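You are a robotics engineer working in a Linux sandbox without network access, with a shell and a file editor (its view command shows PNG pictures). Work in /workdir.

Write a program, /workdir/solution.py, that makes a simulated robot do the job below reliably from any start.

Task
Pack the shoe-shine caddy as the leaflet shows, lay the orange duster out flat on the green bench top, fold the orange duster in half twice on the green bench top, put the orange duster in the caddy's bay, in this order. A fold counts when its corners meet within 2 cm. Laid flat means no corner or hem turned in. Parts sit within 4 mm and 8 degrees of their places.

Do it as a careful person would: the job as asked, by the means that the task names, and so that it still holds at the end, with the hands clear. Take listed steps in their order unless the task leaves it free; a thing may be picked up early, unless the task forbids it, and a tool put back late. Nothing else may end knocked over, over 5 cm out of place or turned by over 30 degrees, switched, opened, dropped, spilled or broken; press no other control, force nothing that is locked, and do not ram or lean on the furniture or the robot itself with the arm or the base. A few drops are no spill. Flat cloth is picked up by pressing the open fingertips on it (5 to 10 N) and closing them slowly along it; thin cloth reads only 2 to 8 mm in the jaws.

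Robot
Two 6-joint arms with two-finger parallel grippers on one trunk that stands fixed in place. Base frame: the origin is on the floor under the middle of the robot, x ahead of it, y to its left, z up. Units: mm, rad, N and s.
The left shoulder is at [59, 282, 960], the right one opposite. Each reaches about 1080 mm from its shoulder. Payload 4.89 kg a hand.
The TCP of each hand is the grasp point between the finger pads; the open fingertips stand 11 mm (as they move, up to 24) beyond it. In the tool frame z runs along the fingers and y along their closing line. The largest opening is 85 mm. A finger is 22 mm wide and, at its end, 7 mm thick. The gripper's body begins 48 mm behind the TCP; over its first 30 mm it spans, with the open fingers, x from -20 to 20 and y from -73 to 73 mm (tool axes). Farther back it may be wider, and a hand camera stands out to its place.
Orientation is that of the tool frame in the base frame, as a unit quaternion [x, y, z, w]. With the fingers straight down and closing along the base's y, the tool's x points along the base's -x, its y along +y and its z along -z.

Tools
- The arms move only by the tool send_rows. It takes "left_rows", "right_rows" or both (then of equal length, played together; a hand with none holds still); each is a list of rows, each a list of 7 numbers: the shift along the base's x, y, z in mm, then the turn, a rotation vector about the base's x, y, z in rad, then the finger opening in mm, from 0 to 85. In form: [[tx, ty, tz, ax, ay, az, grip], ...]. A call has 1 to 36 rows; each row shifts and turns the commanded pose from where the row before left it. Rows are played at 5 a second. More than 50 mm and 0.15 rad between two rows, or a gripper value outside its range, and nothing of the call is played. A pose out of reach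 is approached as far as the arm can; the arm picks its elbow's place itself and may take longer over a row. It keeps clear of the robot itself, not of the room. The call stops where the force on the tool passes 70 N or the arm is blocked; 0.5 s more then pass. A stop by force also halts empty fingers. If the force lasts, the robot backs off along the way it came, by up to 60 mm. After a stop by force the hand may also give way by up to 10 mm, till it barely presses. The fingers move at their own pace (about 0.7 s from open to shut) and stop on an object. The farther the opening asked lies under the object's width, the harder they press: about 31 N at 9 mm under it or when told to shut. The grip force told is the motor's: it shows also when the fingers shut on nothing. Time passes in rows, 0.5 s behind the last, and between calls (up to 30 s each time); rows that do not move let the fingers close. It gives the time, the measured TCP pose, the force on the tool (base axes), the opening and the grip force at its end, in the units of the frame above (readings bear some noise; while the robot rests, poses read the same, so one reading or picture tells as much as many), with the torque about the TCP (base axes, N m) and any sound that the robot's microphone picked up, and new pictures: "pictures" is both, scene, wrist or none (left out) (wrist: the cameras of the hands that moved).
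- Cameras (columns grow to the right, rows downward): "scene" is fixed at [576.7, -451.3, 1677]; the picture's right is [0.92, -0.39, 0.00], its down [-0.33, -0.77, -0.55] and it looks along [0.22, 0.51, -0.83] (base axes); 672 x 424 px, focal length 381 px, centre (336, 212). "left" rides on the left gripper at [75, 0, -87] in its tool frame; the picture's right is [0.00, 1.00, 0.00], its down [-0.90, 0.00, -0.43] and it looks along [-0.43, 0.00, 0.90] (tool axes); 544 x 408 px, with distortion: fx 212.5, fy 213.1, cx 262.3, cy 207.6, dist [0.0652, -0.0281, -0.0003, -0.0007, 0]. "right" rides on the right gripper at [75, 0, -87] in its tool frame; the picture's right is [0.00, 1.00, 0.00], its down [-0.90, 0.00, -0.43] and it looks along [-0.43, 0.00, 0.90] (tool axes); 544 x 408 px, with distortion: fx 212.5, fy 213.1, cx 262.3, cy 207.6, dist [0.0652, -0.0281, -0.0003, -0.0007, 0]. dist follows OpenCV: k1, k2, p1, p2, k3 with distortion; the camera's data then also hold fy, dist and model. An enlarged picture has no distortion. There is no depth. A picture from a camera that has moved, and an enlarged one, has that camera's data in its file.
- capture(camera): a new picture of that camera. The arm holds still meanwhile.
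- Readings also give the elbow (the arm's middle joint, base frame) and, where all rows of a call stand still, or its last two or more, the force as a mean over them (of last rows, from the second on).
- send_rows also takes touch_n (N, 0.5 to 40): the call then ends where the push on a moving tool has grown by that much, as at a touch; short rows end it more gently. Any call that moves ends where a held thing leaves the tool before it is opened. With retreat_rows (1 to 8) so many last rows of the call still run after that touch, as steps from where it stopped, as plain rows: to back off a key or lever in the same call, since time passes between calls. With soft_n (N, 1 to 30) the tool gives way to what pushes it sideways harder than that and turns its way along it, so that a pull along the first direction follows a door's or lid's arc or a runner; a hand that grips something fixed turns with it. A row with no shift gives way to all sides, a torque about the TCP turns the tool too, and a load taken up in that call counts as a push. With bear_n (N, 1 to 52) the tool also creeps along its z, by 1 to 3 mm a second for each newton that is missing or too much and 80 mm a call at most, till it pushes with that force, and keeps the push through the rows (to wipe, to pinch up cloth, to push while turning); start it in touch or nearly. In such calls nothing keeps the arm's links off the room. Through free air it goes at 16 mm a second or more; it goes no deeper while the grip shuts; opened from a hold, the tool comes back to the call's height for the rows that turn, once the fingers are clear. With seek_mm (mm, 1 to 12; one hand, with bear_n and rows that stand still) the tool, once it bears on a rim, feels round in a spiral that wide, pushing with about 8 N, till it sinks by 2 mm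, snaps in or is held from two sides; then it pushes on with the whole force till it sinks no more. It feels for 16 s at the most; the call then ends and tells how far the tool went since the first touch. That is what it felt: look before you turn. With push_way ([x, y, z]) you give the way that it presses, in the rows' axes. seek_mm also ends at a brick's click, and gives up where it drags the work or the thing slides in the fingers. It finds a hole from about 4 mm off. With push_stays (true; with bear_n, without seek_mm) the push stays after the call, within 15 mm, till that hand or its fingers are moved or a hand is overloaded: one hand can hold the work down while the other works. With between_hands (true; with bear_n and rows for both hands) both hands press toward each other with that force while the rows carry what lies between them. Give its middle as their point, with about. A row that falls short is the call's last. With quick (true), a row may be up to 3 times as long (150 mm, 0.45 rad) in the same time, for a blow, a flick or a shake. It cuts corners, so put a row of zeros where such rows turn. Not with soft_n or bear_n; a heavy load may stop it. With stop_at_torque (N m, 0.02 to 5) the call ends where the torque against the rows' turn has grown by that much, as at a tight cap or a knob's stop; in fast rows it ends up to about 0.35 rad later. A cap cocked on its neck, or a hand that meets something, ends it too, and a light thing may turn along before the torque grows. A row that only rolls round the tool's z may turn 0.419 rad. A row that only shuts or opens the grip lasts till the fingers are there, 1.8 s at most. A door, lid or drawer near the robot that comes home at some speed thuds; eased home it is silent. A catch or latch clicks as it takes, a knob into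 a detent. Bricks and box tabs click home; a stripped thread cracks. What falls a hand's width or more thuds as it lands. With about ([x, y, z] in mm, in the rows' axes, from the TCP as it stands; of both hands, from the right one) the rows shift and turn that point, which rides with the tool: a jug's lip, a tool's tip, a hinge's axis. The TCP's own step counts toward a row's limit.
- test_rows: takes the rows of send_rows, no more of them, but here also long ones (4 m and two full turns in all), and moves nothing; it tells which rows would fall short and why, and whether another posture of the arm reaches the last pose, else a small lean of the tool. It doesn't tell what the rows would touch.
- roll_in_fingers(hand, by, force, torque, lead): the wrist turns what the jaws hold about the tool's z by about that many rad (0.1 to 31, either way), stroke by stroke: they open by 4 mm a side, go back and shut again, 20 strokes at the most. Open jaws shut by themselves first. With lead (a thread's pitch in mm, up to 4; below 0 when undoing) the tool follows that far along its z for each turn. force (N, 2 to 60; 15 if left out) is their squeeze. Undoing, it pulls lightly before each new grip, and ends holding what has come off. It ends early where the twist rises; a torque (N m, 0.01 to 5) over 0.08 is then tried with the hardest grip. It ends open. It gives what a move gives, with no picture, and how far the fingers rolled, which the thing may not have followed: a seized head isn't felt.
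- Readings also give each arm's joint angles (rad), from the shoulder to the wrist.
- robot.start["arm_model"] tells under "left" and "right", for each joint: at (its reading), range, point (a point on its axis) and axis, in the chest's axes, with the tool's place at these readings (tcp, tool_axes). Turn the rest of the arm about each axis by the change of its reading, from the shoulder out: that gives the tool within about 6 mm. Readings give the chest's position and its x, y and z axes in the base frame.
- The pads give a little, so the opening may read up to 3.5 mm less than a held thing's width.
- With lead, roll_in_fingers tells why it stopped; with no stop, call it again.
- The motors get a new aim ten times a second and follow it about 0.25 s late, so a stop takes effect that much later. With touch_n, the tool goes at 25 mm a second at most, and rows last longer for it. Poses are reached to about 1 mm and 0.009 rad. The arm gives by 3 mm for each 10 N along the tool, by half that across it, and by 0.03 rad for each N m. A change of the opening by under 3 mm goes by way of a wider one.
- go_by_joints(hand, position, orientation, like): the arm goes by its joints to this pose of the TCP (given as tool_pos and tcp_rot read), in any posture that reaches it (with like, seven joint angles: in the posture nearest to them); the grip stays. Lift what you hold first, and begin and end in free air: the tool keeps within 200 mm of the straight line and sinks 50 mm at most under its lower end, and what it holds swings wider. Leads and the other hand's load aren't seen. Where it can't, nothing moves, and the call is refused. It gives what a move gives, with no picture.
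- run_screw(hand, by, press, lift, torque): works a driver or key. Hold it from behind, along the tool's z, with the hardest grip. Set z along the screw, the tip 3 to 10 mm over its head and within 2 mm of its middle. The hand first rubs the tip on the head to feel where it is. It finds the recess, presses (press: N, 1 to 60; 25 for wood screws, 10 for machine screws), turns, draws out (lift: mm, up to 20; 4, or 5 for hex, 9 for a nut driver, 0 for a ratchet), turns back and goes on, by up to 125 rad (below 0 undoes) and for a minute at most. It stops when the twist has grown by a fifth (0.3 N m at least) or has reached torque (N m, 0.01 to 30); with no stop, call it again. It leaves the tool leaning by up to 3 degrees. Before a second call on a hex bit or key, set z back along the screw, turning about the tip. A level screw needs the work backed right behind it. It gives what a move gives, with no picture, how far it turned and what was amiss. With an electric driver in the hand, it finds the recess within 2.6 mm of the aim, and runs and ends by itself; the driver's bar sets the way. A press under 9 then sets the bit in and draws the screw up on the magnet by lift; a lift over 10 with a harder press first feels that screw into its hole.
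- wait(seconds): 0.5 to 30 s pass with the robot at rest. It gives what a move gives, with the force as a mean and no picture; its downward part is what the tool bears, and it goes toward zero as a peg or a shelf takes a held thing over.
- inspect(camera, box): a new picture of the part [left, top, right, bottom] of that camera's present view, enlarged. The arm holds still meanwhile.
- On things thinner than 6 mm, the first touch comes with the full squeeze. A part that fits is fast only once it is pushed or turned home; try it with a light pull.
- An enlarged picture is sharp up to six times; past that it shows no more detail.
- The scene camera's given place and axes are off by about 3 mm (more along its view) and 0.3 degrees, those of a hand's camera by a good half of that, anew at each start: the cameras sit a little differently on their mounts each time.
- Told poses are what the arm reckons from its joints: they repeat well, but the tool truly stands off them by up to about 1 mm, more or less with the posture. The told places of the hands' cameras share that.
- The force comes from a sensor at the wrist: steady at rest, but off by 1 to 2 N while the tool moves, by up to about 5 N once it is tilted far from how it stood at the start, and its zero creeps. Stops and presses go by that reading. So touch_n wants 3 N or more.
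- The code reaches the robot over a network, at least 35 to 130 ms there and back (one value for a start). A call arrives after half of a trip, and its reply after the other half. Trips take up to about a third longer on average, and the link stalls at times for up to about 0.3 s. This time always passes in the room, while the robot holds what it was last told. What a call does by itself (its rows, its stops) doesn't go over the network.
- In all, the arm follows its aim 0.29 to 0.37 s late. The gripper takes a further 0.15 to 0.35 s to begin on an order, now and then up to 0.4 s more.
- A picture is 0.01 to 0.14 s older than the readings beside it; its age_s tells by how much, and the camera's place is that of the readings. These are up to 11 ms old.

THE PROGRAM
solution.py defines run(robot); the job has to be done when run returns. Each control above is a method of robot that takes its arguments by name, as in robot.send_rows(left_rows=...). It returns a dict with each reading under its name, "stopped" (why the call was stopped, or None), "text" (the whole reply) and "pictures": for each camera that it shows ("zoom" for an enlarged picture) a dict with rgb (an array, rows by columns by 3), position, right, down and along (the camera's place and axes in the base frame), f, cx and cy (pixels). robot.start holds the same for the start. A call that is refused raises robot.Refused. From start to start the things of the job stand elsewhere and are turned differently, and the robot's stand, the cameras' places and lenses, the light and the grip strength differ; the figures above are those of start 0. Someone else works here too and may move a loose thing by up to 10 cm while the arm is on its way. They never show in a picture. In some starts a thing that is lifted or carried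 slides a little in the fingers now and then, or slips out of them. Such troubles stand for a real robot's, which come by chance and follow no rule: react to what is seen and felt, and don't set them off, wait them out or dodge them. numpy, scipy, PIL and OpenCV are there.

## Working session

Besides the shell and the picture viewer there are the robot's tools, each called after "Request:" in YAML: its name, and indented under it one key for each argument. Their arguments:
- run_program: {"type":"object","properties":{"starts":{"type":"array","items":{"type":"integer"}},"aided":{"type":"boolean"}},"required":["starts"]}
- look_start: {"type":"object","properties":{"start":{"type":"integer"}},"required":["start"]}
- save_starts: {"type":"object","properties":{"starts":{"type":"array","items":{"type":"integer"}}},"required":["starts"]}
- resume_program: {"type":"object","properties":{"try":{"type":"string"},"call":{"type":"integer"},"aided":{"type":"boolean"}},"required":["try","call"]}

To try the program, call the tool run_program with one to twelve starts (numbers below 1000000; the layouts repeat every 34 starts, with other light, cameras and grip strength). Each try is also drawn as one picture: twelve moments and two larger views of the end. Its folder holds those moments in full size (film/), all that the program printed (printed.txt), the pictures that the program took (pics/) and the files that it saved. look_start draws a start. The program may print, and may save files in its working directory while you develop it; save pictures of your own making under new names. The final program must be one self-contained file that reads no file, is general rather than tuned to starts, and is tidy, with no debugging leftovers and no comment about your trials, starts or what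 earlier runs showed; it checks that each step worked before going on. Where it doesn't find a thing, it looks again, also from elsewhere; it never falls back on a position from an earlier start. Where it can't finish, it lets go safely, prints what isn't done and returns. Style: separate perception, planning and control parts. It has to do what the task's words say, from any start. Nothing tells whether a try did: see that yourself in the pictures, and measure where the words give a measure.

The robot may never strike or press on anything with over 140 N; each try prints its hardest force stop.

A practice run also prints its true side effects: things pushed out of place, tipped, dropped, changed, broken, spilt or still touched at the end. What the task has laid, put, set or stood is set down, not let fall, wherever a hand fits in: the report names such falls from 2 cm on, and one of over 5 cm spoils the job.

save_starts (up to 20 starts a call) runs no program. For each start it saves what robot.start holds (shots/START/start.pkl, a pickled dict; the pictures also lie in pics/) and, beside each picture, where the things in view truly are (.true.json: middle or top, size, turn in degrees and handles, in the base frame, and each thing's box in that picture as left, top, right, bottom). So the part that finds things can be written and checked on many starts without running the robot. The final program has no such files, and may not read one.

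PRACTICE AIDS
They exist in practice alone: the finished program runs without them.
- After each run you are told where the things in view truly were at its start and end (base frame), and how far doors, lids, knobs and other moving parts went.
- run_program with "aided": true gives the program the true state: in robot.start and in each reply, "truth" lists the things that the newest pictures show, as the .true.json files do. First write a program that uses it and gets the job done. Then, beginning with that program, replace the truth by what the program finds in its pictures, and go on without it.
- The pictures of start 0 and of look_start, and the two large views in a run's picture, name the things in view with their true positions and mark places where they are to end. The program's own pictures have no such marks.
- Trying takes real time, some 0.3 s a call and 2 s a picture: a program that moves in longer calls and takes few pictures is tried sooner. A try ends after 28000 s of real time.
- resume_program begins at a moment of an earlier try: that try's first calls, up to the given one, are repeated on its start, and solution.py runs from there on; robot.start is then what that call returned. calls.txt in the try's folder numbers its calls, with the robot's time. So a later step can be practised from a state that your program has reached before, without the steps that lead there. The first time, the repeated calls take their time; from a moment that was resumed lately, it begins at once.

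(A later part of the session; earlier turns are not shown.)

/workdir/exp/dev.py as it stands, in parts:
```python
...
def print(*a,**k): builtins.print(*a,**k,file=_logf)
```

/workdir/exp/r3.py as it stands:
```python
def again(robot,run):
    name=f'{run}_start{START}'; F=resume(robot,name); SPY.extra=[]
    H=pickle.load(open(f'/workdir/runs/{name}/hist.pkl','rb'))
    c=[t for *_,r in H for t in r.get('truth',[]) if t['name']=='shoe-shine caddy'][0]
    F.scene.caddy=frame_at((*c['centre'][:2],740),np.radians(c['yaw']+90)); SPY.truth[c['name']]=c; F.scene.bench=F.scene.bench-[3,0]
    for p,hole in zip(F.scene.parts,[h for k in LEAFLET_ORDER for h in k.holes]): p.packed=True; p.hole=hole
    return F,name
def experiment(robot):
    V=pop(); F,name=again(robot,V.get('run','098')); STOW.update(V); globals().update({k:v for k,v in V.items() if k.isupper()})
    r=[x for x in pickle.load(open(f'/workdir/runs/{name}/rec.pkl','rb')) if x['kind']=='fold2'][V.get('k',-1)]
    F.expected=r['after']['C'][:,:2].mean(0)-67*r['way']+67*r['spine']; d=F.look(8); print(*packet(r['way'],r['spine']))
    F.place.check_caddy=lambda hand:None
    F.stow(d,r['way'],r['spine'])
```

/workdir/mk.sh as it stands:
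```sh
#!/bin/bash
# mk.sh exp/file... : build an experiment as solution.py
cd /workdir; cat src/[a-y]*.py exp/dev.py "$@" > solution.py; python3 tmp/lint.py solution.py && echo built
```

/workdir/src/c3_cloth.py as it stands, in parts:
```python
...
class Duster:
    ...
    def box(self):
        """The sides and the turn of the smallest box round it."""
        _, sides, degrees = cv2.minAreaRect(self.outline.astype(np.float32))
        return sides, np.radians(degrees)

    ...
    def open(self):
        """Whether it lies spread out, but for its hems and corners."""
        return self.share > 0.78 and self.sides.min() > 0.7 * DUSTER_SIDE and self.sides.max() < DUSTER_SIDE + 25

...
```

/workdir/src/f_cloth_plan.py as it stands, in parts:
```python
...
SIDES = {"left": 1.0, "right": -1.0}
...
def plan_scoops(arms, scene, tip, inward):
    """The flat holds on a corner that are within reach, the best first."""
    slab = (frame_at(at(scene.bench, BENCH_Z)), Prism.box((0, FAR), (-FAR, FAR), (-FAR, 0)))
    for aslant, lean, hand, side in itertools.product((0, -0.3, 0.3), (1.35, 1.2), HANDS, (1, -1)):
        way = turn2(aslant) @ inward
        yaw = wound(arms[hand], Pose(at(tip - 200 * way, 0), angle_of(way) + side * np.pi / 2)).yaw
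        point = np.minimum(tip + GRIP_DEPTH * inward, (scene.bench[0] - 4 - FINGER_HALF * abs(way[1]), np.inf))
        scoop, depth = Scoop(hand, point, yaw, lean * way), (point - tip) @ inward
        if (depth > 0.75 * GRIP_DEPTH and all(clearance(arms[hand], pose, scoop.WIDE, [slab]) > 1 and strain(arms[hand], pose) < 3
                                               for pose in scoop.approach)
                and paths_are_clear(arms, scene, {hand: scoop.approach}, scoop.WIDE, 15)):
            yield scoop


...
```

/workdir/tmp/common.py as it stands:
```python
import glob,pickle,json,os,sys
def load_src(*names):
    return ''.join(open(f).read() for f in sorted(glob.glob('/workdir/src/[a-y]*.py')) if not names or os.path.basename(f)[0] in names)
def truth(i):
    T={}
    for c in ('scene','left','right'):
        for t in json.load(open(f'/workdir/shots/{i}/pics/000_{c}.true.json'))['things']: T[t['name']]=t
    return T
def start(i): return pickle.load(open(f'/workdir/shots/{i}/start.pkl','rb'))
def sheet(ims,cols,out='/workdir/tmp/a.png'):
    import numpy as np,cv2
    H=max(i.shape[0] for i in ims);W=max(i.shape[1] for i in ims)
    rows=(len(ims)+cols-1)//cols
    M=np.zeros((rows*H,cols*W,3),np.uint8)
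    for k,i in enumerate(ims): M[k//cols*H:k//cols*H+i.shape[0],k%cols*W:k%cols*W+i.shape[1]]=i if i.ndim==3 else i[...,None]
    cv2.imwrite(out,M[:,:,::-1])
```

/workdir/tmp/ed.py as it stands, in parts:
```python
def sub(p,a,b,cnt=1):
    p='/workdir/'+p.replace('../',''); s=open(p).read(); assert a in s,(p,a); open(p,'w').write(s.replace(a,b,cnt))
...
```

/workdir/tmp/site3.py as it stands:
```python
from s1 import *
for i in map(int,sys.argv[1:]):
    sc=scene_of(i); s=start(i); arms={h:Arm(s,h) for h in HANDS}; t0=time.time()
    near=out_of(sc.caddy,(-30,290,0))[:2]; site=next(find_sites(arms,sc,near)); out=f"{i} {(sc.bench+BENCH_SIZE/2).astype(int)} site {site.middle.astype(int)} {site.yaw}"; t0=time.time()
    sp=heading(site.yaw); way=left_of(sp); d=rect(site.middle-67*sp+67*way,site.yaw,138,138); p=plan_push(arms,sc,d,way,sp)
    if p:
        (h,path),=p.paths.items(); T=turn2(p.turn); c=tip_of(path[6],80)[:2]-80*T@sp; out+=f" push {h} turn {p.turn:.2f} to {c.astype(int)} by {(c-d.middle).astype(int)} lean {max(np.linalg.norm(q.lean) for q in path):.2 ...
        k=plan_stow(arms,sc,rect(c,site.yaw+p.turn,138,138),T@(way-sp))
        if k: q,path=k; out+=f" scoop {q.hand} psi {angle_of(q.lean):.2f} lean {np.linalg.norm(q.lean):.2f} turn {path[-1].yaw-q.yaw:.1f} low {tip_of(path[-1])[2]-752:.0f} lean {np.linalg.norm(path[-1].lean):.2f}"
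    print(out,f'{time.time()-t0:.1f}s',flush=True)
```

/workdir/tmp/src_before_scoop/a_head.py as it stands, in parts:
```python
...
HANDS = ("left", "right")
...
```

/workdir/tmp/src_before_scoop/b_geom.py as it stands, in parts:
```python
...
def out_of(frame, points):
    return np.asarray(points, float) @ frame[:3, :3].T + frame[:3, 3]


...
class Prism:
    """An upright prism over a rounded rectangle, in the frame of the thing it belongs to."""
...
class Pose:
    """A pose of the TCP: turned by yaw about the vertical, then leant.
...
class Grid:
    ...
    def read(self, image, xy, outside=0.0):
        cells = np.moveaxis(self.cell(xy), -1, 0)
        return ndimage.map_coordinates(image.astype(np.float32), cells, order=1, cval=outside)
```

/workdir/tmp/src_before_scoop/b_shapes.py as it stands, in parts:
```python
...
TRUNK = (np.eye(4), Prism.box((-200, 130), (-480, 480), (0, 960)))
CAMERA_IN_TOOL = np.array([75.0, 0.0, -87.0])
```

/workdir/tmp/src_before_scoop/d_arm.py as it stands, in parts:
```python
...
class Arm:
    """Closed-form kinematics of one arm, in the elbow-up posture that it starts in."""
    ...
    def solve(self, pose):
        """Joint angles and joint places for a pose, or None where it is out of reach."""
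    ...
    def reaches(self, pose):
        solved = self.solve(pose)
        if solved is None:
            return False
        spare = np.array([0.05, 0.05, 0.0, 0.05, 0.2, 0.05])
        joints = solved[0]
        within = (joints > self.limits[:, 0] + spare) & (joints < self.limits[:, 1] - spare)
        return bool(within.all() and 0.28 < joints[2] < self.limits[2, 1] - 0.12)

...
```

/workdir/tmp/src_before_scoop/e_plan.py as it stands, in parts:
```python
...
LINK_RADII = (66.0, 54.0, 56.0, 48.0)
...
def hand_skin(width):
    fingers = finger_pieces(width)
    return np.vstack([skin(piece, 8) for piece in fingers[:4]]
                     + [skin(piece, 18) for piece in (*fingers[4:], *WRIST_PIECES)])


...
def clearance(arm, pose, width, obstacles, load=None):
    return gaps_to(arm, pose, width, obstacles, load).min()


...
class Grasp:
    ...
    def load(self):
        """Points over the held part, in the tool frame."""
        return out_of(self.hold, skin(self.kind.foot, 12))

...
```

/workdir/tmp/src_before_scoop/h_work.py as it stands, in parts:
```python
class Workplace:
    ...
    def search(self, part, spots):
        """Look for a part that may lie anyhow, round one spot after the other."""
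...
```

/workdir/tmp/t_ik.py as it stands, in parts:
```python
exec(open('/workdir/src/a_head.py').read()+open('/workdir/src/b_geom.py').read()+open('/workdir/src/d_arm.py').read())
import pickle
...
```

Request:
run_program:
  starts: [35,39]
  aided: true

```text
start 35: the program ran to its end; ended at 8 s after 150 calls; force stops 0; side effects: none; picture: runs/108_start35/film.png
truly, at the start (base frame, mm): black wax tin middle [676.0, -276.0, 753.0], turned 169.0 degrees; brown wax tin middle [339.0, -584.0, 753.0], turned 58.0 degrees; cream wax tin middle [659.0, -384.0, 753.0], turned 124.0 degrees; black dauber middle [540.0, -263.0, 768.0], turned -1.0 degrees; brown dauber middle [447.0, -262.0, 768.0], turned -107.0 degrees; cream dauber middle [614.0, -275.0, 768.0], turned 22.0 degrees; blue cream pot middle [555.0, -454.0, 763.0], turned -143.0 degrees; red cream pot middle [333.0, -419.0, 763.0], turned -132.0 degrees; black buffing brush middle [359.0, -298.0, 758.0], turned 46.0 degrees; brown buffing brush middle [423.0, -402.0, 758.0], turned 7.0 degrees; orange duster middle [448.0, 146.0, 758.0], its own corners [[555.0, 169.0, 784.0], [494.0, 78.0, 742.0], [459.0, 97.0, 761.0], [400.0, 258.0, 747.0]], 30% lying open; green bench top top [630.0, 0.0, 740.0], turned -90.0 degrees; caddy's bay top [402.0, -110.0, 752.0], turned -90.0 degrees; shoe-shine caddy middle [495.0, -110.0, 758.0], turned -90.0 degrees; leaflet middle [841.0, -81.0, 873.0], turned -87.0 degrees
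truly, at the end (base frame, mm): black wax tin middle [676.0, -276.0, 753.0], turned 169.0 degrees; brown wax tin middle [339.0, -584.0, 753.0], turned 58.0 degrees; cream wax tin middle [659.0, -384.0, 753.0], turned 124.0 degrees; black dauber middle [540.0, -263.0, 768.0], turned -1.0 degrees; brown dauber middle [447.0, -262.0, 768.0], turned -107.0 degrees; cream dauber middle [614.0, -275.0, 768.0], turned 22.0 degrees; blue cream pot middle [555.0, -454.0, 763.0], turned -143.0 degrees; red cream pot middle [333.0, -419.0, 763.0], turned -132.0 degrees; black buffing brush middle [359.0, -298.0, 758.0], turned 46.0 degrees; brown buffing brush middle [423.0, -402.0, 758.0], turned 7.0 degrees; orange duster middle [448.0, 146.0, 758.0], its own corners [[555.0, 169.0, 784.0], [494.0, 78.0, 742.0], [459.0, 97.0, 761.0], [400.0, 258.0, 747.0]], 30% lying open; green bench top top [630.0, 0.0, 740.0], turned -90.0 degrees; caddy's bay top [402.0, -110.0, 752.0], turned -90.0 degrees; shoe-shine caddy middle [495.0, -110.0, 758.0], turned -90.0 degrees; leaflet middle [841.0, -81.0, 873.0], turned -87.0 degrees

start 39: the program ran to its end; ended at 14 s after 150 calls; force stops 0; side effects: none; picture: runs/108_start39/film.png
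truly, at the start (base frame, mm): black wax tin middle [740.0, -289.0, 753.0], turned 111.0 degrees; brown wax tin middle [632.0, -232.0, 753.0], turned 25.0 degrees; cream wax tin middle [611.0, -493.0, 753.0], turned 99.0 degrees; black dauber middle [674.0, -337.0, 768.0], turned 60.0 degrees; brown dauber middle [763.0, -493.0, 768.0], turned -91.0 degrees; cream dauber middle [735.0, -379.0, 768.0], turned -154.0 degrees; blue cream pot middle [852.0, -232.0, 763.0], turned 149.0 degrees; red cream pot middle [542.0, -401.0, 763.0], turned -84.0 degrees; black buffing brush middle [617.0, -370.0, 758.0], turned -85.0 degrees; brown buffing brush middle [945.0, -428.0, 758.0], turned 100.0 degrees; orange duster middle [729.0, 315.0, 752.0], its own corners [[827.0, 404.0, 741.0], [786.0, 267.0, 741.0], [663.0, 199.0, 750.0], [670.0, 431.0, 745.0]], 44% lying open; green bench top top [880.0, 50.0, 740.0], turned -90.0 degrees; caddy's bay top [652.0, -60.0, 752.0], turned -90.0 degrees; shoe-shine caddy middle [745.0, -60.0, 758.0], turned -90.0 degrees
truly, at the end (base frame, mm): black wax tin middle [740.0, -289.0, 753.0], turned 111.0 degrees; brown wax tin middle [632.0, -232.0, 753.0], turned 25.0 degrees; cream wax tin middle [611.0, -493.0, 753.0], turned 99.0 degrees; black dauber middle [674.0, -337.0, 768.0], turned 60.0 degrees; brown dauber middle [763.0, -493.0, 768.0], turned -91.0 degrees; cream dauber middle [735.0, -379.0, 768.0], turned -154.0 degrees; blue cream pot middle [852.0, -232.0, 763.0], turned 149.0 degrees; red cream pot middle [542.0, -401.0, 763.0], turned -84.0 degrees; black buffing brush middle [617.0, -370.0, 758.0], turned -85.0 degrees; brown buffing brush middle [945.0, -428.0, 758.0], turned 100.0 degrees; orange duster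 middle [729.0, 315.0, 752.0], its own corners [[827.0, 404.0, 741.0], [786.0, 267.0, 741.0], [663.0, 199.0, 750.0], [670.0, 431.0, 745.0]], 44% lying open; green bench top top [880.0, 50.0, 740.0], turned -90.0 degrees; caddy's bay top [652.0, -60.0, 752.0], turned -90.0 degrees; shoe-shine caddy middle [745.0, -60.0, 758.0], turned -90.0 degrees
```

```bash
cd /workdir; cut -c1-700 runs/108_start35/dev.txt | head -20; cat tmp/s1.py; python3 - <<'E'
import pickle,re,collections
c=collections.Counter()
for n in (35,39):
    for h,P,r in pickle.load(open(f'runs/108_start{n}/out.pkl','rb')):
        c[re.sub(r'[-\d.]+','#',r['text'])[:160]]+=1
for k,v in c.most_common(12): print(v,k)
print(r.keys())
E
```

```text
left [229.60442229 611.40301437] -1.1617468089419194 1.2 every row is in reach
left [170.13336978 219.19716647] 1.2249340326637665 0.8 left hand would fall short: row 6, 7, 8, 9, 10, 11, 12, 13, 14, 15, 16, 17 (row 6: the arm would meet the other arm; short by 36.0 mm and 0.017 rad; another posture of the arm reaches the last pose)
left [267.90299676 353.23507494] 1.0086832687370908 1.2 left hand would fall short: row 11, 12, 13, 14, 15, 16, 17, 18, 19, 20, 21, 22, 23, 24 (row 11: the arm would meet the robot's body; short by 44.0 mm and 0.122 rad; no clear posture reaches the last pose from here; it does with the tool turned by [-0.227, 0.14, 0.0] rad about the base axes)
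left [231.35755329 250.08712003] 1.1243468559641792 0.8 left hand would fall short: row 11, 12, 13, 14 (row 11: the arm would meet the robot's body; short by 60.0 mm and 0.122 rad; another posture of the arm reaches the last pose)
150 82.35310339927673
from common import *
import time,pl1
exec(load_src())
np.set_printoptions(precision=2,suppress=True,linewidth=200)
def scene_of(i,packed=True):
    T=pl1.true_scene(i); sc=Scene([Part(k,c,q.frame,q.hole,packed=packed) for (k,c),q in zip([(k,c) for k in LEAFLET_ORDER for c in k.colours],T.parts)],T.caddy,T.bench)
    sc.leaflet=[(f,Prism(**{k:getattr(p,k) for k in('half_length','half_width','low','high','rounding','middle')})) for f,p in T.leaflet]; return sc
def rect(c,yaw,a,b):
    r=Prism(a/2,b/2,0,0).rim(0)[:,:2]; r=np.linspace(r,np.roll(r,-1,0),200,endpoint=False).transpose(1,0,2).reshape(-1,2); return Duster(c+r@turn2(yaw).T,True)
if __name__=='__main__':
  for i in map(int,sys.argv[1:]):
    sc=scene_of(i); s=start(i); arms={h:Arm(s,h) for h in HANDS}; t0=time.time()
    d={**truth(i),**truth(i+34)}['orange duster']; site=next(find_sites(arms,sc,np.array(d['centre'][:2])),None); t1=time.time()
    out=f"{i} {(sc.bench+BENCH_SIZE/2).astype(int)} site {site.middle-sc.caddy[:2,3]} {site.yaw}"
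    h=plan_fold(arms,sc,rect(site.middle,site.yaw,270,270),0)
    if h:
        w=h.pinches['left'].inward; out+=f" f1 way {w} cost {h.cost:.1f}"; c=site.middle+w*67
        h=plan_fold(arms,sc,rect(c,angle_of(w),138,270),1)
    if h:
        (hand,p),=h.pinches.items(); out+=f" f2 {hand} {p.inward} {h.cost:.1f}"; c=c+p.inward*67
        h=plan_stow(arms,sc,rect(c,angle_of(w),138,138),-p.inward)
    if h: out+=f" stow {list(h.grips)} {h.cost:.1f}"
    print(out,f'{t1-t0:.0f}s {time.time()-t1:.0f}s',flush=True)
79 every row is in reach
21 right hand would fall short: row #, #, #, #, #, #, #, #, #, #, #, #, #, #, #, #, #, #, # (row #: the arm would meet the robot's body; short by # mm and # rad; a
17 left hand would fall short: row #, #, #, #, #, #, #, #, #, #, #, #, #, #, #, #, #, #, # (row #: the arm would meet the robot's body; short by # mm and # rad; an
11 right hand would fall short: row #, #, #, #, #, #, #, #, #, #, #, #, # (row #: the arm would meet the robot's body; short by # mm and # rad; another posture of 
9 left hand would fall short: row #, #, #, #, #, #, #, #, #, #, #, # (row #: the arm would meet the other arm; short by # mm and # rad; another posture of the arm
9 left hand would fall short: row #, #, #, #, #, #, #, #, #, #, #, #, # (row #: the arm would meet the other arm; short by # mm and # rad; another posture of the 
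9 left hand would fall short: row #, #, #, #, #, #, #, #, #, #, #, # (row #: the arm would meet the robot's body; short by # mm and # rad; another posture of the 
6 left hand would fall short: row #, #, #, #, #, #, #, #, #, #, # (row #: the arm would meet the robot's body; short by # mm and # rad; another posture of the arm
6 left hand would fall short: row #, #, #, #, #, #, #, #, #, #, #, #, # (row #: the arm would meet the robot's body; short by # mm and # rad; another posture of t
6 right hand would fall short: row #, #, #, #, #, #, #, #, #, #, # (row #: the arm would meet the robot's body; short by # mm and # rad; another posture of the ar
6 left hand would fall short: row #, #, #, #, #, #, #, #, #, #, #, #, #, # (row #: the arm would meet the robot's body; short by # mm and # rad; another posture o
5 right hand would fall short: row #, #, #, #, #, #, #, #, #, #, #, #, #, #, #, #, #, #, #, # (row #: the arm would meet the robot's body; short by # mm and # rad
dict_keys(['stopped', 'text', 'right hand would fall short', 'truth'])
```

```bash
cd /workdir/tmp; cat > sc1.py <<'E'
from s1 import *
import pickle,re
def seg(P,a,b):
    t=np.clip((P-a)@(b-a)/((b-a)@(b-a)),0,1); return np.linalg.norm(P-a-t[:,None]*(b-a),axis=1).min()
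rows=[]
for n in (35,39):
    s=start(n); arms={h:Arm(s,h) for h in HANDS}
    for h,P,r in pickle.load(open(f'../runs/108_start{n}/out.pkl','rb')):
        m=re.search(r'\(row (\d+): ([^;]*)',r['text']); bad=int(m[1])-1 if m else len(P); why=m[2] if m else ''
        arm=arms[h]
        for i,(p,y,l) in enumerate(P[:bad+1]):
            if i==bad and 'body' not in why: continue
            pose=Pose(p,y,l)
            if not arm.reaches(pose): continue
            J=arm.solve(pose)[1]; H=out_of(pose.frame,hand_skin(85))
            rows.append((i==bad,clearance(arm,pose,85,[TRUNK]),seg(H,J[0],J[1]),seg(H,arm.base,J[0]),seg(H,J[2],J[3]),*p,np.linalg.norm(l),*arm.solve(pose)[0][1:5]))
R=np.array(rows); B=R[R[:,0]>0]; G=R[R[:,0]==0]
print(len(B),len(G)); print('bad with trunk clear'); print(B[B[:,1]>10])
print('good lowest upper'); print(G[np.argsort(G[:,2])[:8]]); print('good lowest shoulder'); print(G[np.argsort(G[:,3])[:8]]);print('good lowest trunk'); print(G[np.argsort(G[:,1])[:8]])
E
python3 sc1.py
```

```text
172 4554
bad with trunk clear
[[   1.     11.56  171.61  171.61  132.71  252.41 -435.49  700.      1.35    1.07    2.72    2.44    1.38]
 [   1.     40.     86.54   86.54  134.98  260.54 -484.19  825.      1.2     0.2     2.62    1.64    1.26]
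 [   1.     40.    191.47  191.47  136.09  265.83  497.53  700.      1.35    0.91    2.57    2.15    1.21]
 [   1.     29.    423.92  499.84  129.77  -34.75 -172.4  1000.      0.      0.27    1.63    1.9     1.57]
 [   1.     40.    413.27  433.29   63.64  334.67 -125.91  700.      1.35    0.93    1.87    1.65    2.58]
 [   1.     40.    177.25  177.25  131.94  220.11 -521.34  700.      0.8     0.51    2.69    2.41    1.42]
 [   1.     39.02  174.04  174.04  130.78  184.99  503.15  700.      1.2     0.79    2.62    2.21    1.5 ]
 [   1.     40.    209.06  209.06  139.59  249.82 -592.58  700.      1.35    0.9     2.54    2.12    1.05]
 [   1.     40.    208.48  208.48  142.41  238.7   633.58  700.      1.35    0.95    2.61    2.27    0.94]
 [   1.     40.    188.67  188.67  133.98  178.51 -576.99  700.      1.35    0.89    2.52    2.06    1.31]
 [   1.     18.26  167.48  167.48  131.92  225.13 -454.69  700.      1.2     0.83    2.67    2.31    1.43]
 [   1.     31.45  186.3   186.3   140.17  287.93  541.79  700.      1.2     0.91    2.74    2.51    1.03]
 [   1.     40.     64.83   64.83  141.03  246.74 -616.22  900.      1.35    0.04    2.55    1.29    0.99]
 [   1.     29.    454.33  538.05  129.87  -41.98  171.4  1000.      0.      0.27    1.63    1.9     1.57]
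 [   1.     40.     84.3    84.3   133.05  189.68  575.17  875.      1.35    0.26    2.39    1.31    1.36]
 [   1.     40.    210.45  210.45  143.63  298.2   581.55  700.      1.35    0.97    2.63    2.32    0.89]
 [   1.     40.    210.04  210.04  137.55  287.85  502.78  700.      1.35    0.87    2.46    2.      1.14]
 [   1.     40.    332.07  321.91   62.23  302.25 -267.26  700.      1.35    0.87    2.21    1.94    2.59]
 [   1.     40.    185.23  185.23  135.63  250.43 -544.86  700.      0.8     0.53    2.73    2.51    1.25]
 [   1.     40.     74.87   74.87  134.33  192.58 -571.25  825.      1.2     0.18    2.66    1.65    1.29]
 [   1.     34.28  179.73  179.73  131.32  205.15  483.49  700.      1.35    0.91    2.57    2.13    1.47]
 [   1.     40.    187.7   187.7   134.29  254.66 -464.68  700.      1.35    0.89    2.54    2.09    1.3 ]
 [   1.     40.     75.38   75.38  135.94  277.1  -443.16  850.      1.35    0.22    2.62    1.51    1.22]
 [   1.     36.91  169.68  169.68  134.29  253.17  475.25  700.      1.2     0.85    2.7     2.37    1.29]
 [   1.     35.39  191.06  191.06  137.61  264.36  541.01  700.      1.2     0.81    2.63    2.28    1.14]
 [   1.     40.    380.83  390.96   57.43  366.73 -215.77  700.      1.2     0.84    2.19    2.33    2.65]
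 [   1.     40.     83.7    83.7   136.    197.7   597.17  875.      1.2     0.01    2.56    1.4     1.21]
 [   1.     40.     83.15   83.15  132.2   198.62  550.68  825.      0.8    -0.12    2.64    1.73    1.41]
 [   1.     40.    202.29  202.29  135.93  262.3  -526.59  700.      1.2     0.76    2.52    2.11    1.21]
 [   1.     21.03  197.8   197.8   142.19  263.42  606.31  700.      1.2     0.89    2.72    2.49    0.95]
 [   1.     40.    194.81  194.81  131.32  191.77 -524.92  700.      1.35    0.85    2.41    1.92    1.47]
 [   1.     40.    180.31  180.31  130.92  195.71 -493.86  700.      1.2     0.77    2.57    2.15    1.5 ]
 [   1.     40.     84.62   84.62  132.06  195.43  550.59  850.      1.2     0.19    2.46    1.46    1.42]
 [   1.     40.    202.54  202.54  130.78  174.05 -552.82  700.      1.2     0.74    2.42    1.96    1.51]
 [   1.     40.     79.71   79.71  130.99  177.59 -563.56  850.      0.8    -0.14    2.54    1.61    1.48]
 [   1.     29.    424.53  500.45  130.39  -46.48  170.61 1000.      0.      0.27    1.63    1.9     1.57]
 [   1.     32.97  175.84  175.84  131.91  201.86  514.39  700.      1.35    0.95    2.62    2.23    1.43]
 [   1.     40.     86.69   86.69  133.42  244.55  533.73  925.      0.8    -0.32    2.42    1.33    1.35]
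 [   1.     40.    168.38  168.38  135.08  241.6   532.28  725.      1.2     0.67    2.6     2.08    1.25]
 [   1.     29.27  173.48  173.48  134.02  263.76  379.38  700.      1.35    1.07    2.72    2.45    1.31]
 [   1.     40.    179.64  179.64  138.5   299.36 -468.66  700.      1.2     0.91    2.74    2.5     1.1 ]
 [   1.     40.     80.57   80.57  132.54  230.24 -538.29  900.      0.8    -0.26    2.47    1.42    1.39]
 [   1.     25.16  193.11  193.11  134.34  258.24  465.18  700.      1.35    0.87    2.49    2.02    1.29]
 [   1.     35.15  177.93  177.93  136.18  284.28  458.78  700.      1.35    1.06    2.71    2.43    1.2 ]
 [   1.     40.     85.06   85.06  132.25  214.29 -563.24  925.      0.8    -0.28    2.4     1.33    1.41]
 [   1.     40.    186.25  186.25  131.85  175.44  550.92  700.      1.2     0.76    2.53    2.09    1.43]
 [   1.     40.     74.24   74.24  137.68  205.17 -610.23  900.      1.2    -0.12    2.57    1.29    1.13]
 [   1.     40.     75.25   75.25  135.13  223.28  557.4   875.      1.35    0.17    2.52    1.36    1.25]
 [   1.     40.     76.8    76.8   134.17  254.04  490.78  875.      1.35    0.21    2.47    1.34    1.3 ]
 [   1.     40.     75.73   75.73  131.54  210.24 -535.63  850.      0.8    -0.16    2.56    1.61    1.45]
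 [   1.     40.     81.92   81.92  135.36  269.62  452.    825.      1.35    0.33    2.64    1.63    1.24]
 [   1.     40.     77.57   77.57  139.17  298.38  501.35  875.      1.2    -0.06    2.64    1.43    1.07]
 [   1.     23.49  188.61  188.61  134.7   265.89  451.73  700.      1.2     0.78    2.58    2.18    1.27]
 [   1.     40.     73.43   73.43  131.97  181.52  565.42  875.      1.2     0.12    2.43    1.36    1.42]
 [   1.     40.    180.79  180.76  130.55  172.31 -517.3   700.      1.2     0.77    2.57    2.14    1.52]
 [   1.     17.5   174.7   174.65  130.2   189.38 -478.5   700.      1.35    0.96    2.63    2.23    1.55]
 [   1.     12.61  169.16  169.16  133.31  212.5  -531.09  700.      1.2     0.84    2.68    2.33    1.34]
 [   1.     31.56  214.89  214.89  145.6   273.19  634.7   700.      1.35    1.      2.66    2.39    0.81]
 [   1.     40.     79.02   79.07  131.25  177.1   564.38  900.      1.35    0.22    2.33    1.2     1.47]
 [   1.     21.19  177.26  177.21  130.31  193.33  469.17  700.      1.35    0.93    2.6     2.18    1.54]
 [   1.     40.    188.99  188.99  134.41  249.66  489.36  700.      1.35    0.89    2.53    2.08    1.29]
 [   1.     40.    202.04  202.04  140.14  249.59 -596.97  700.      1.35    0.94    2.6     2.22    1.03]
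 [   1.     40.    192.53  192.53  135.33  247.72 -552.88  700.      0.8     0.52    2.68    2.45    1.27]
 [   1.     40.    170.26  170.26  134.89  194.35  585.3   725.      1.2     0.66    2.58    2.06    1.26]
 [   1.     40.     78.17   78.17  131.4   177.22 -559.64  875.      1.35    0.27    2.37    1.29    1.46]
 [   1.     40.     77.97   77.97  134.12  192.72  577.4   850.      1.2     0.14    2.54    1.49    1.3 ]
 [   1.     40.    176.2   176.2   135.57  228.73  559.11  725.      1.35    0.78    2.51    1.95    1.23]
 [   1.     40.     67.47   67.47  139.93  258.77 -593.64  900.      1.2    -0.09    2.55    1.33    1.04]
 [   1.     29.    424.8   500.75  130.43  -72.62 -165.08 1000.      0.      0.27    1.63    1.9     1.57]
 [   1.     23.29  183.87  183.87  137.65  263.62 -542.91  700.      1.35    1.01    2.67    2.35    1.14]
 [   1.     36.65  378.45  403.15  129.88  -10.07   72.67 1007.65    0.      0.03    1.9     1.92    1.57]
 [   1.     40.     68.65   68.52  138.97  209.94 -622.93  875.      1.2    -0.03    2.6     1.43    1.08]]
good lowest upper
[[   0.     40.     77.88   77.88  139.93  258.77 -593.64  875.      1.2    -0.      2.58    1.44    1.04]
 [   0.     40.     79.04   79.04  141.03  246.74 -616.22  875.      1.35    0.14    2.57    1.41    0.99]
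 [   0.     40.     81.59   81.59  135.13  223.28  557.4   850.      1.35    0.27    2.54    1.46    1.25]
 [   0.     40.     82.61   82.6   137.84  294.4   532.23  900.      0.8    -0.37    2.55    1.49    1.13]
 [   0.     40.     82.69   82.69  137.68  205.17 -610.23  875.      1.2    -0.03    2.6     1.41    1.13]
 [   0.     40.     83.84   83.84  132.54  230.24 -538.29  875.      0.8    -0.2     2.51    1.52    1.39]
 [   0.     40.     84.85   84.83  137.84  294.4   532.23  875.      0.8    -0.31    2.6     1.6     1.13]
 [   0.     40.     86.46   86.35  138.97  209.94 -622.93  850.      1.2     0.08    2.63    1.56    1.08]]
good lowest shoulder
[[   0.     40.     77.88   77.88  139.93  258.77 -593.64  875.      1.2    -0.      2.58    1.44    1.04]
 [   0.     40.     79.04   79.04  141.03  246.74 -616.22  875.      1.35    0.14    2.57    1.41    0.99]
 [   0.     40.     81.59   81.59  135.13  223.28  557.4   850.      1.35    0.27    2.54    1.46    1.25]
 [   0.     40.     82.61   82.6   137.84  294.4   532.23  900.      0.8    -0.37    2.55    1.49    1.13]
 [   0.     40.     82.69   82.69  137.68  205.17 -610.23  875.      1.2    -0.03    2.6     1.41    1.13]
 [   0.     40.     83.84   83.84  132.54  230.24 -538.29  875.      0.8    -0.2     2.51    1.52    1.39]
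 [   0.     40.     84.85   84.83  137.84  294.4   532.23  875.      0.8    -0.31    2.6     1.6     1.13]
 [   0.     40.     86.46   86.35  138.97  209.94 -622.93  850.      1.2     0.08    2.63    1.56    1.08]]
good lowest trunk
[[   0.   -251.48  368.49  380.78   78.88  285.52  -44.04  760.      0.96    0.64    2.15    2.45    2.49]
 [   0.   -239.76  383.89  400.66   77.87  280.49  -62.47  760.      0.96    0.62    2.18    2.42    2.48]
 [   0.   -237.5   267.11  275.18   97.48  285.3  -218.44  750.      0.8     0.54    2.58    2.98    2.36]
 [   0.   -237.5   269.82  298.11   97.48  285.3  -218.44  700.      0.8     0.76    2.56    3.17    2.36]
 [   0.   -237.5   267.67  285.78   97.48  285.3  -218.44  725.      0.8     0.65    2.57    3.08    2.36]
 [   0.   -234.44  369.42  373.21   77.56  266.91   93.88  760.      0.96    0.59    2.23    2.37    2.45]
 [   0.   -200.11  228.05  239.73   95.03  272.8  -301.23  725.      0.8     0.65    2.69    3.14    2.35]
 [   0.   -200.11  226.82  226.97   95.03  272.8  -301.23  750.      0.8     0.52    2.71    3.02    2.35]]
```

```bash
cd /workdir/tmp; cat > sc2.py <<'E'
from s1 import *
import pickle,re
rows=[]
for n in (35,39):
    s=start(n); arms={h:Arm(s,h) for h in HANDS}
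    for h,P,r in pickle.load(open(f'../runs/108_start{n}/out.pkl','rb')):
        m=re.search(r'\(row (\d+): ([^;]*); short by ([\d.]+)',r['text']); bad=int(m[1])-1 if m else len(P); why=m[2] if m else ''
        arm=arms[h]
        for i,(p,y,l) in enumerate(P[:bad+1]):
            if i==bad and 'body' not in why or p[2]>730: continue
            pose=Pose(p,y,l)
            if not arm.reaches(pose): continue
            q,J=arm.solve(pose); f=[1,SIDES[h],1]
            if clearance(arm,pose,85,[TRUNK])>10: rows.append((i==bad,i,float(m[3]) if i==bad else 0,*p*f,*J[3]*f,*J[5]*f,*out_of(pose.frame,CAMERA_IN_TOOL)*f,*(100*q[:5])))
R=np.array(rows).astype(int); B=R[R[:,0]>0]; G=R[R[:,0]==0]
print('bad i short | tcp | forearm end | wrist | camera | joints'); print(B[np.argsort(B[:,-3])][:22]); print(G[np.argsort(-G[:,-3])][:22])
print(arms['left'].base,arms['left'].offset,arms['left'].upper,arms['left'].fore,arms['left'].tool)
E
python3 sc2.py
```

```text
bad i short | tcp | forearm end | wrist | camera | joints
[[   1   10    8  334  125  700  316   23  844  226  -83  753  362   16  719   99   93  186  165  258]
 [   1   10   41  366  215  700  308  162  852  265   14  787  397  109  731   80   84  219  233  264]
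 [   1   10   24  302  267  700  299  164  843  230   42  753  204  209  719   81   86  220  193  259]
 [   1   11    3  191  524  700  -24  678  850   95  740  753   88  572  719 -188   85  241  191  147]
 [   1   11    3  174  552  700  -25  686  880   90  762  787   74  600  731 -188   74  241  196  150]
 [   1   11   17  287  502  700   36  669  850  167  705  753  180  537  719 -166   86  246  200  114]
 [   1   11   33  258  465  700   48  659  850  181  688  753  159  521  719 -161   87  248  202  129]
 [   1   12   25  228  559  725  -53  634  875   53  717  778  115  560  744 -205   77  250  194  123]
 [   1   11   14  178  576  700 -105  576  850  -29  689  753  139  683  719 -238   88  251  206  131]
 [   1   11   14  262  526  700   16  654  879  140  716  787  155  554  731 -175   76  252  210  121]
 [   1   11   14  249  489  700    4  636  850  128  692  753  270  600  719 -182   88  252  207  129]
 [   1   11    9  254  464  700   26  636  850  156  679  753  287  573  719 -172   89  253  209  129]
 [   1   11    6  175  550  700  -66  617  880   26  720  787  178  661  731 -214   75  253  209  143]
 [   1   11    5  249  592  700  -60  601  849   37  696  753  140  562  719 -215   89  254  212  105]
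 [   1   11   33  205  483  700  -29  606  850   81  684  753  224  595  719 -201   91  256  212  146]
 [   1   11   11  265  497  700   -4  615  850  115  679  753  269  610  719 -188   91  256  214  120]
 [   1   11   40  172  517  700  -46  611  880   52  708  787  192  625  731 -207   76  256  213  152]
 [   1   12    8  194  585  725  -76  597  905    5  709  812   85  567  756 -222   66  257  205  126]
 [   1   11   20  195  493  700   -6  626  880  109  702  787  233  597  731 -188   77  257  214  149]
 [   1   11   36  265  451  700   64  632  880  199  667  787  170  507  731 -154   77  258  218  127]
 [   1   12   19  241  532  725  -15  621  905   95  704  812  246  642  756 -193   66  259  208  125]
 [   1   11   21  249  596  700  -61  569  849   26  673  752  193  695  719 -225   93  259  222  102]]
[[   0   12    0  294  532  725   54  586  957  186  667  893  196  534  785 -160   41  273  246  112]
 [   0   11    0  294  532  700   54  586  932  186  667  868  196  534  760 -160   56  273  260  112]
 [   0   12    0  254  534  725   34  584  961  155  677  893  280  628  785 -172   38  273  237  125]
 [   0   11    0  254  534  700   34  584  936  155  677  868  280  628  760 -172   53  273  252  125]
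 [   0   11    0  198  550  700    3  589  939  108  699  868  230  642  760 -189   51  270  243  140]
 [   0   12    0  198  550  725    3  589  964  108  699  893  230  642  785 -189   37  270  229  140]
 [   0   12    0  267  613  725   12  593  953  120  705  893  174  583  785 -183   43  270  248  106]
 [   0   11    0  267  613  700   12  593  928  120  705  868  174  583  760 -183   56  269  261  106]
 [   0   12    0  262  629  725    6  601  953  112  716  893  246  725  785 -185   43  268  247  105]
 [   0   12    0  255  635  725    0  598  953  101  716  893  165  598  785 -189   43  268  248  105]
 [   0   11    0  255  635  700    0  598  928  101  716  868  165  598  760 -189   56  267  260  105]
 [   0   11    0  262  629  700    6  601  928  112  716  868  246  725  760 -185   56  267  260  105]
 [   0   12    0  298  501  725   23  600  903  146  667  812  299  611  756 -177   69  267  222  107]
 [   0   11    0  210  535  700   34  614  939  158  701  868  263  617  760 -170   50  266  237  144]
 [   0   12    0  210  535  725   34  614  964  158  701  893  263  617  785 -170   37  266  224  144]
 [   0   12    0  220  637  725  -71  567  902    0  688  812  158  728  756 -229   68  264  220  100]
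 [   0   12    0  177  563  725    0  615  965  106  721  893   83  589  785 -187   38  264  222  148]
 [   0   12    0  244  533  725   56  624  963  189  698  893  295  616  785 -158   38  264  225  135]
 [   0   11    0  298  501  700   23  600  878  146  667  787  299  611  731 -177   82  264  232  107]
 [   0   11    0  284  524  700   76  621  935  215  684  868  328  611  760 -149   52  264  243  122]
 [   0   12    0  285  593  725   37  623  956  161  715  893  188  583  785 -168   42  264  239  110]
 [   0   12    0  192  571  725  -75  559  905   -5  679  812  157  675  756 -234   68  264  214  129]]
[ 59.9 420.1 960. ] 133.9944936246817 425.0268439550802 392.03649037515817 242.02674
```

```bash
cd /workdir/tmp; cat > sc3.py <<'E'
from s1 import *
import pickle,re
from scipy.spatial import cKDTree
good=[];bad=[];rows=[]
for n in (35,39):
    s=start(n); arms={h:Arm(s,h) for h in HANDS}
    for h,P,r in pickle.load(open(f'../runs/108_start{n}/out.pkl','rb')):
        m=re.search(r'\(row (\d+): ([^;]*); short by ([\d.]+)',r['text']); b=int(m[1])-1 if m else len(P); why=m[2] if m else ''
        arm=arms[h]
        for i,(p,y,l) in enumerate(P[:b+1]):
            if i==b and 'body' not in why or i<8: continue
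            pose=Pose(p,y,l)
            if not arm.reaches(pose): continue
            q,J=arm.solve(pose); f=np.array([1,SIDES[h],1])
            H=out_of(pose.frame,hand_skin(85))*f
            (bad if i==b else good).append((H,J*f,q,pose.frame,p*f))
            if i!=b and p[2]<730 and J[5][2]<790 and q[2]>2.3 and p[1]*f[1]>400: rows.append((*p*f,*J[3]*f,*J[5]*f,*out_of(pose.frame,CAMERA_IN_TOOL)*f,*(100*q[:5])))
R=np.array(rows).astype(int); print(R[np.argsort(-R[:,-3])][:14])
G=np.vstack([g[0][::3] for g in good]); img=np.zeros((4,160,160,3),np.uint8)
def put(P,ch,val):
    for k,(a,b) in enumerate(((620,700),(700,780),(780,860),(860,960))):
        Q=P[(P[:,2]>=a)&(P[:,2]<b)]; u=((750-Q[:,1])/5).astype(int); v=((450-Q[:,0])/5).astype(int); ok=(u>=0)&(u<160)&(v>=0)&(v<160); img[k,v[ok],u[ok],ch]=val
put(G,1,200); put(np.vstack([b[0] for b in bad]),2,255)
for k in range(4): cv2.circle(img[k],(66,78),2,(255,255,255),-1)
cv2.imwrite('a.png',cv2.resize(np.vstack([np.hstack(img[:2]),np.hstack(img[2:])]),None,fx=3,fy=3,interpolation=0))
E
python3 sc3.py
```

```text
[[ 298  501  700   23  600  878  146  667  787  299  611  731 -177   82  264  232  107]
 [ 192  571  700  -75  559  880   -5  679  787  157  675  731 -234   79  262  224  129]
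 [ 205  610  700  -77  563  879   -7  684  787  153  707  731 -233   79  261  225  113]
 [ 220  637  700  -71  567  877    0  688  787  158  728  731 -229   80  261  229  100]
 [ 209  622  700  -76  564  878   -6  686  787  111  573  731 -232   79  261  226  107]
 [ 258  593  700  -36  605  878   62  704  787  151  568  731 -205   78  259  224  103]
 [ 269  451  725   34  624  875  164  663  778  299  561  744 -169   80  259  206  124]
 [ 260  484  700   28  625  880  154  683  787  288  590  731 -172   78  259  219  125]
 [ 277  443  725   49  629  875  182  659  778  311  551  744 -162   80  258  205  121]
 [ 197  597  700  -79  586  879   -2  702  787  160  701  731 -226   77  257  217  120]
 [ 241  532  700  -15  621  880   95  704  787  246  642  731 -193   77  257  217  125]
 [ 269  451  700   34  624  850  164  663  753  299  561  719 -169   91  256  214  124]
 [ 277  443  700   49  629  850  182  659  753  311  551  719 -162   90  255  213  121]
 [ 246  616  725  -68  600  874   25  699  778  140  575  744 -218   79  255  204   99]]
```

View /workdir/tmp/a.png

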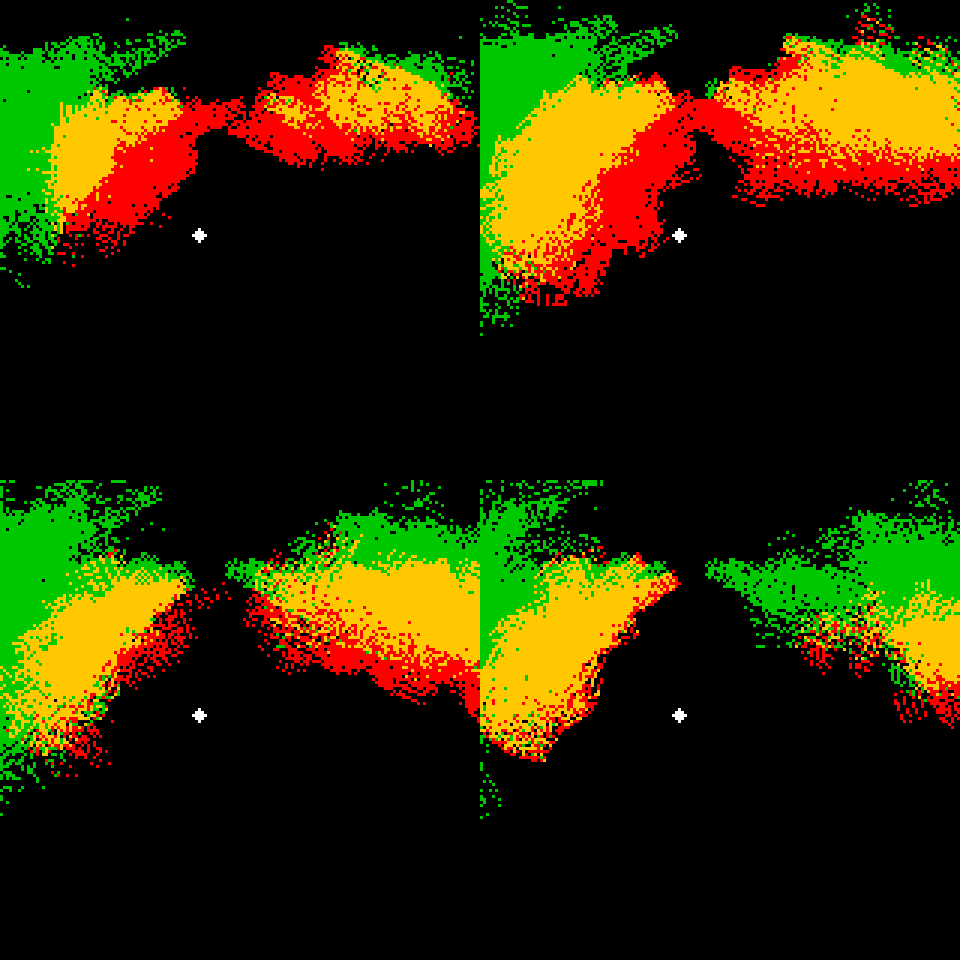

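```bash
cd /workdir/tmp; cat >> sc3.py <<'E'
def seg(P,a,b):
    t=np.clip((P-a)@(b-a)/((b-a)@(b-a)),0,1); return np.linalg.norm(P-a-t[:,None]*(b-a),axis=1).min()
def pts(g):
    J=g[1][1:]; return np.vstack([g[0][::2],np.linspace(J[:-1],J[1:],8).reshape(-1,3)]),np.r_[np.zeros(len(g[0][::2])),np.tile(LINK_RADII,8)]
B=[pts(b) for b in bad if seg(b[0],b[1][0],b[1][1])>90 and b[2][4]<2.5]; Gd=[pts(g) for g in good if g[4][2]<880 and g[4][0]<420]
print(len(B),len(Gd))
def gap(S,X,Y,Z):
    P=np.array([s[0] for s in S]); d=np.maximum(np.abs(P)-[X,Y,Z],0); d[...,0]=np.maximum(P[...,0]-X,0); return (np.linalg.norm(d,axis=2)-S[0][1]).min(1)
res=[]
Gs=Gd[::2]
for X in (130,150,170,190,210):
  for Y in (500,540,560,580,600):
    for Z in (700,740,780,800,840):
        b,g=gap(B,X,Y,Z),gap(Gs,X,Y,Z); res.append(min(((b>m).sum()+(g<=m).sum(),m,(b>m).sum(),X,Y,Z) for m in (0,10,20,30)))
for r in sorted(res)[:8]: print([int(x) for x in r])
E
python3 sc3.py | tail -9
```

```text
110 1446
[17, 10, 6, 150, 540, 800]
[22, 30, 8, 130, 540, 780]
[25, 10, 23, 130, 540, 800]
[27, 10, 2, 150, 560, 800]
[27, 20, 6, 150, 540, 780]
[30, 0, 16, 170, 540, 800]
[30, 30, 29, 130, 500, 780]
[32, 10, 18, 130, 560, 800]
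```

```bash
cd /workdir/tmp; grep -n "TRUNK" ../src/*.py; cat > sc4.py <<'E'
exec(open('sc3.py').read().split("R=np.array(rows)")[0])
def seg(P,a,b):
    t=np.clip((P-a)@(b-a)/((b-a)@(b-a)),0,1); return np.linalg.norm(P-a-t[:,None]*(b-a),axis=1).min()
print(sorted(int(np.linalg.norm(b[4]-b[1][0])) for b in bad if seg(b[0],b[1][0],b[1][1])<90))
print(sorted(int(np.linalg.norm(b[4]-b[1][0])) for b in good)[:60])
E
python3 sc4.py
```

```text
../src/b_shapes.py:124:TRUNK = (np.eye(4), Prism.box((-200, 130), (-480, 480), (0, 960)))
../src/e_plan.py:61:    return scene.things(but) + scene.room() + [TRUNK] + arm_pieces(arm, other_at or parked_pose(arm, scene))
../src/f_cloth_plan.py:34:    fixed = [(frame, piece) for frame, piece in scene.things() + scene.room() + [TRUNK] if piece not in (BENCH_TOP, BAY)]
[118, 120, 121, 124, 124, 125, 127, 129, 129, 130, 130, 138, 139, 140, 147, 148, 149, 149, 151, 151, 154, 156, 157, 161]
[111, 111, 113, 113, 113, 113, 116, 117, 117, 118, 118, 118, 119, 119, 119, 119, 121, 121, 123, 123, 124, 125, 125, 125, 125, 125, 127, 127, 127, 128, 129, 130, 130, 130, 132, 132, 132, 134, 134, 135, 135, 135, 136, 137, 137, 138, 138, 138, 138, 139, 139, 139, 139, 139, 140, 140, 140, 141, 141, 141]
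```

```bash
cd /workdir/tmp; python3 - <<'E'
from ed import *
sub('src/b_shapes.py',"TRUNK = (np.eye(4), Prism.box((-200, 130), (-480, 480), (0, 960)))","TRUNK = [(np.eye(4), Prism.box((-200, x), (-y, y), (0, z))) for x, y, z in ((130, 480, 960), (156, 546, 806))]")
sub('src/e_plan.py',"[TRUNK]","TRUNK")
sub('src/f_cloth_plan.py',"[TRUNK]","TRUNK")
sub('src/d_arm.py',"""        joints = solved[0]
        within = (joints > self.limits[:, 0] + spare) & (joints < self.limits[:, 1] - spare)
        return bool(within.all() and 0.28 < joints[2] < self.limits[2, 1] - 0.12)""","""        joints, places = solved
        within = (joints > self.limits[:, 0] + spare) & (joints < self.limits[:, 1] - spare)
        clear_of_itself = joints[4] < 2.5 and np.linalg.norm(pose.pos - places[0]) > 170
        return bool(within.all() and clear_of_itself and 0.28 < joints[2] < self.limits[2, 1] - 0.12)""")
sub('src/f_cloth_plan.py',"scoop.approach}, scoop.WIDE, 15)","scoop.approach}, scoop.WIDE, 10)")
E
(python3 site3.py 0 1 2 3 4 5 6 7 8 9 & python3 site3.py 10 11 12 13 14 15 16 17 18 19; wait) 2>&1 | sort -n
```

```text
0 [980 200] site [ 835 -260] 0.25 push right turn 0.25 to [ 676 -236] by [-76 -25] lean 0.00 scoop left psi -0.29 lean 1.35 turn -0.5 low 34 lean 0.80 0.2s
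1 [630   0] site [560 340] -0.25 push left turn 0.25 to [302 521] by [-209  100] lean 0.00 scoop left psi -1.09 lean 1.35 turn -3.1 low 34 lean 0.75 1.7s
2 [930 100] site [810 365] -0.5 push left turn 0.75 to [616 505] by [-166   50] lean 0.00 scoop left psi -0.54 lean 1.35 turn -0.2 low 34 lean 0.80 0.2s
3 [780  50] site [635 315] -0.25 push left turn 0.25 to [452 421] by [-134   25] lean 0.00 scoop left psi -1.09 lean 1.20 turn 0.0 low 34 lean 0.80 1.9s
4 [730 100] site [585 365] -0.25 push left turn 0.50 to [416 471] by [-119   25] lean 0.00 scoop left psi -0.84 lean 1.35 turn -0.2 low 34 lean 0.80 0.2s
5 [880  50] site [760 315] -0.5 push left turn 0.75 to [566 455] by [-166   50] lean 0.00 scoop left psi -0.84 lean 1.35 turn -0.2 low 34 lean 0.80 0.2s
6 [580 150] site [510 365] 0.0 1.3s
7 [830  50] site [710 315] -0.5 push left turn 0.75 to [516 455] by [-166   50] lean 0.00 scoop left psi -0.84 lean 1.35 turn -0.2 low 34 lean 0.80 0.6s
8 [930 200] site [ 785 -260] 0.25 push right turn 0.25 to [ 626 -236] by [-76 -25] lean 0.00 scoop left psi -0.29 lean 1.35 turn -0.5 low 34 lean 0.80 0.3s
9 [630 100] site [560 365] -0.25 push left turn 0.25 to [302 521] by [-209   75] lean 0.00 scoop left psi -1.09 lean 1.35 turn -3.1 low 34 lean 0.80 1.7s
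10 [830 100] site [710 365] -0.5 push left turn 0.75 to [516 505] by [-166   50] lean 0.00 scoop left psi -0.54 lean 1.35 turn -0.2 low 34 lean 0.80 0.2s
11 [980   0] site [835 240] -0.25 push left turn 0.50 to [666 346] by [-119   25] lean 0.00 scoop left psi -0.54 lean 1.35 turn -0.2 low 34 lean 0.80 0.2s
12 [580 150] site [ 560 -335] 0.25 0.3s
13 [930 150] site [810 390] -0.5 push left turn 0.75 to [616 530] by [-166   50] lean 0.00 scoop left psi -0.54 lean 1.35 turn -0.2 low 34 lean 0.80 0.2s
14 [880 100] site [760 365] -0.5 push left turn 0.75 to [566 505] by [-166   50] lean 0.00 scoop left psi -0.54 lean 1.35 turn -0.2 low 34 lean 0.80 0.3s
15 [930  50] site [810 315] -0.5 push left turn 0.75 to [616 455] by [-166   50] lean 0.00 scoop left psi -0.54 lean 1.35 turn -0.2 low 34 lean 0.80 0.2s
16 [780  50] site [635 315] -0.25 push left turn 0.25 to [452 421] by [-134   25] lean 0.00 scoop left psi -1.09 lean 1.20 turn 0.0 low 34 lean 0.80 1.8s
17 [780 150] site [660 415] -0.5 push left turn 0.75 to [466 555] by [-166   49] lean 0.00 scoop left psi -0.54 lean 1.35 turn -0.2 low 34 lean 0.80 0.2s
18 [930 100] site [810 365] -0.5 push left turn 0.75 to [616 505] by [-166   50] lean 0.00 scoop left psi -0.54 lean 1.35 turn -0.2 low 34 lean 0.80 0.2s
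19 [830 100] site [710 365] -0.5 push left turn 0.75 to [516 505] by [-166   50] lean 0.00 scoop left psi -0.54 lean 1.35 turn -0.2 low 34 lean 0.80 0.2s
```

```bash
cd /workdir; echo "dict()" > tmp/queue.txt; ./mk.sh exp/all.py exp/rs.py exp/r3.py
```

```text
DUPLICATE {'run'}
built
```

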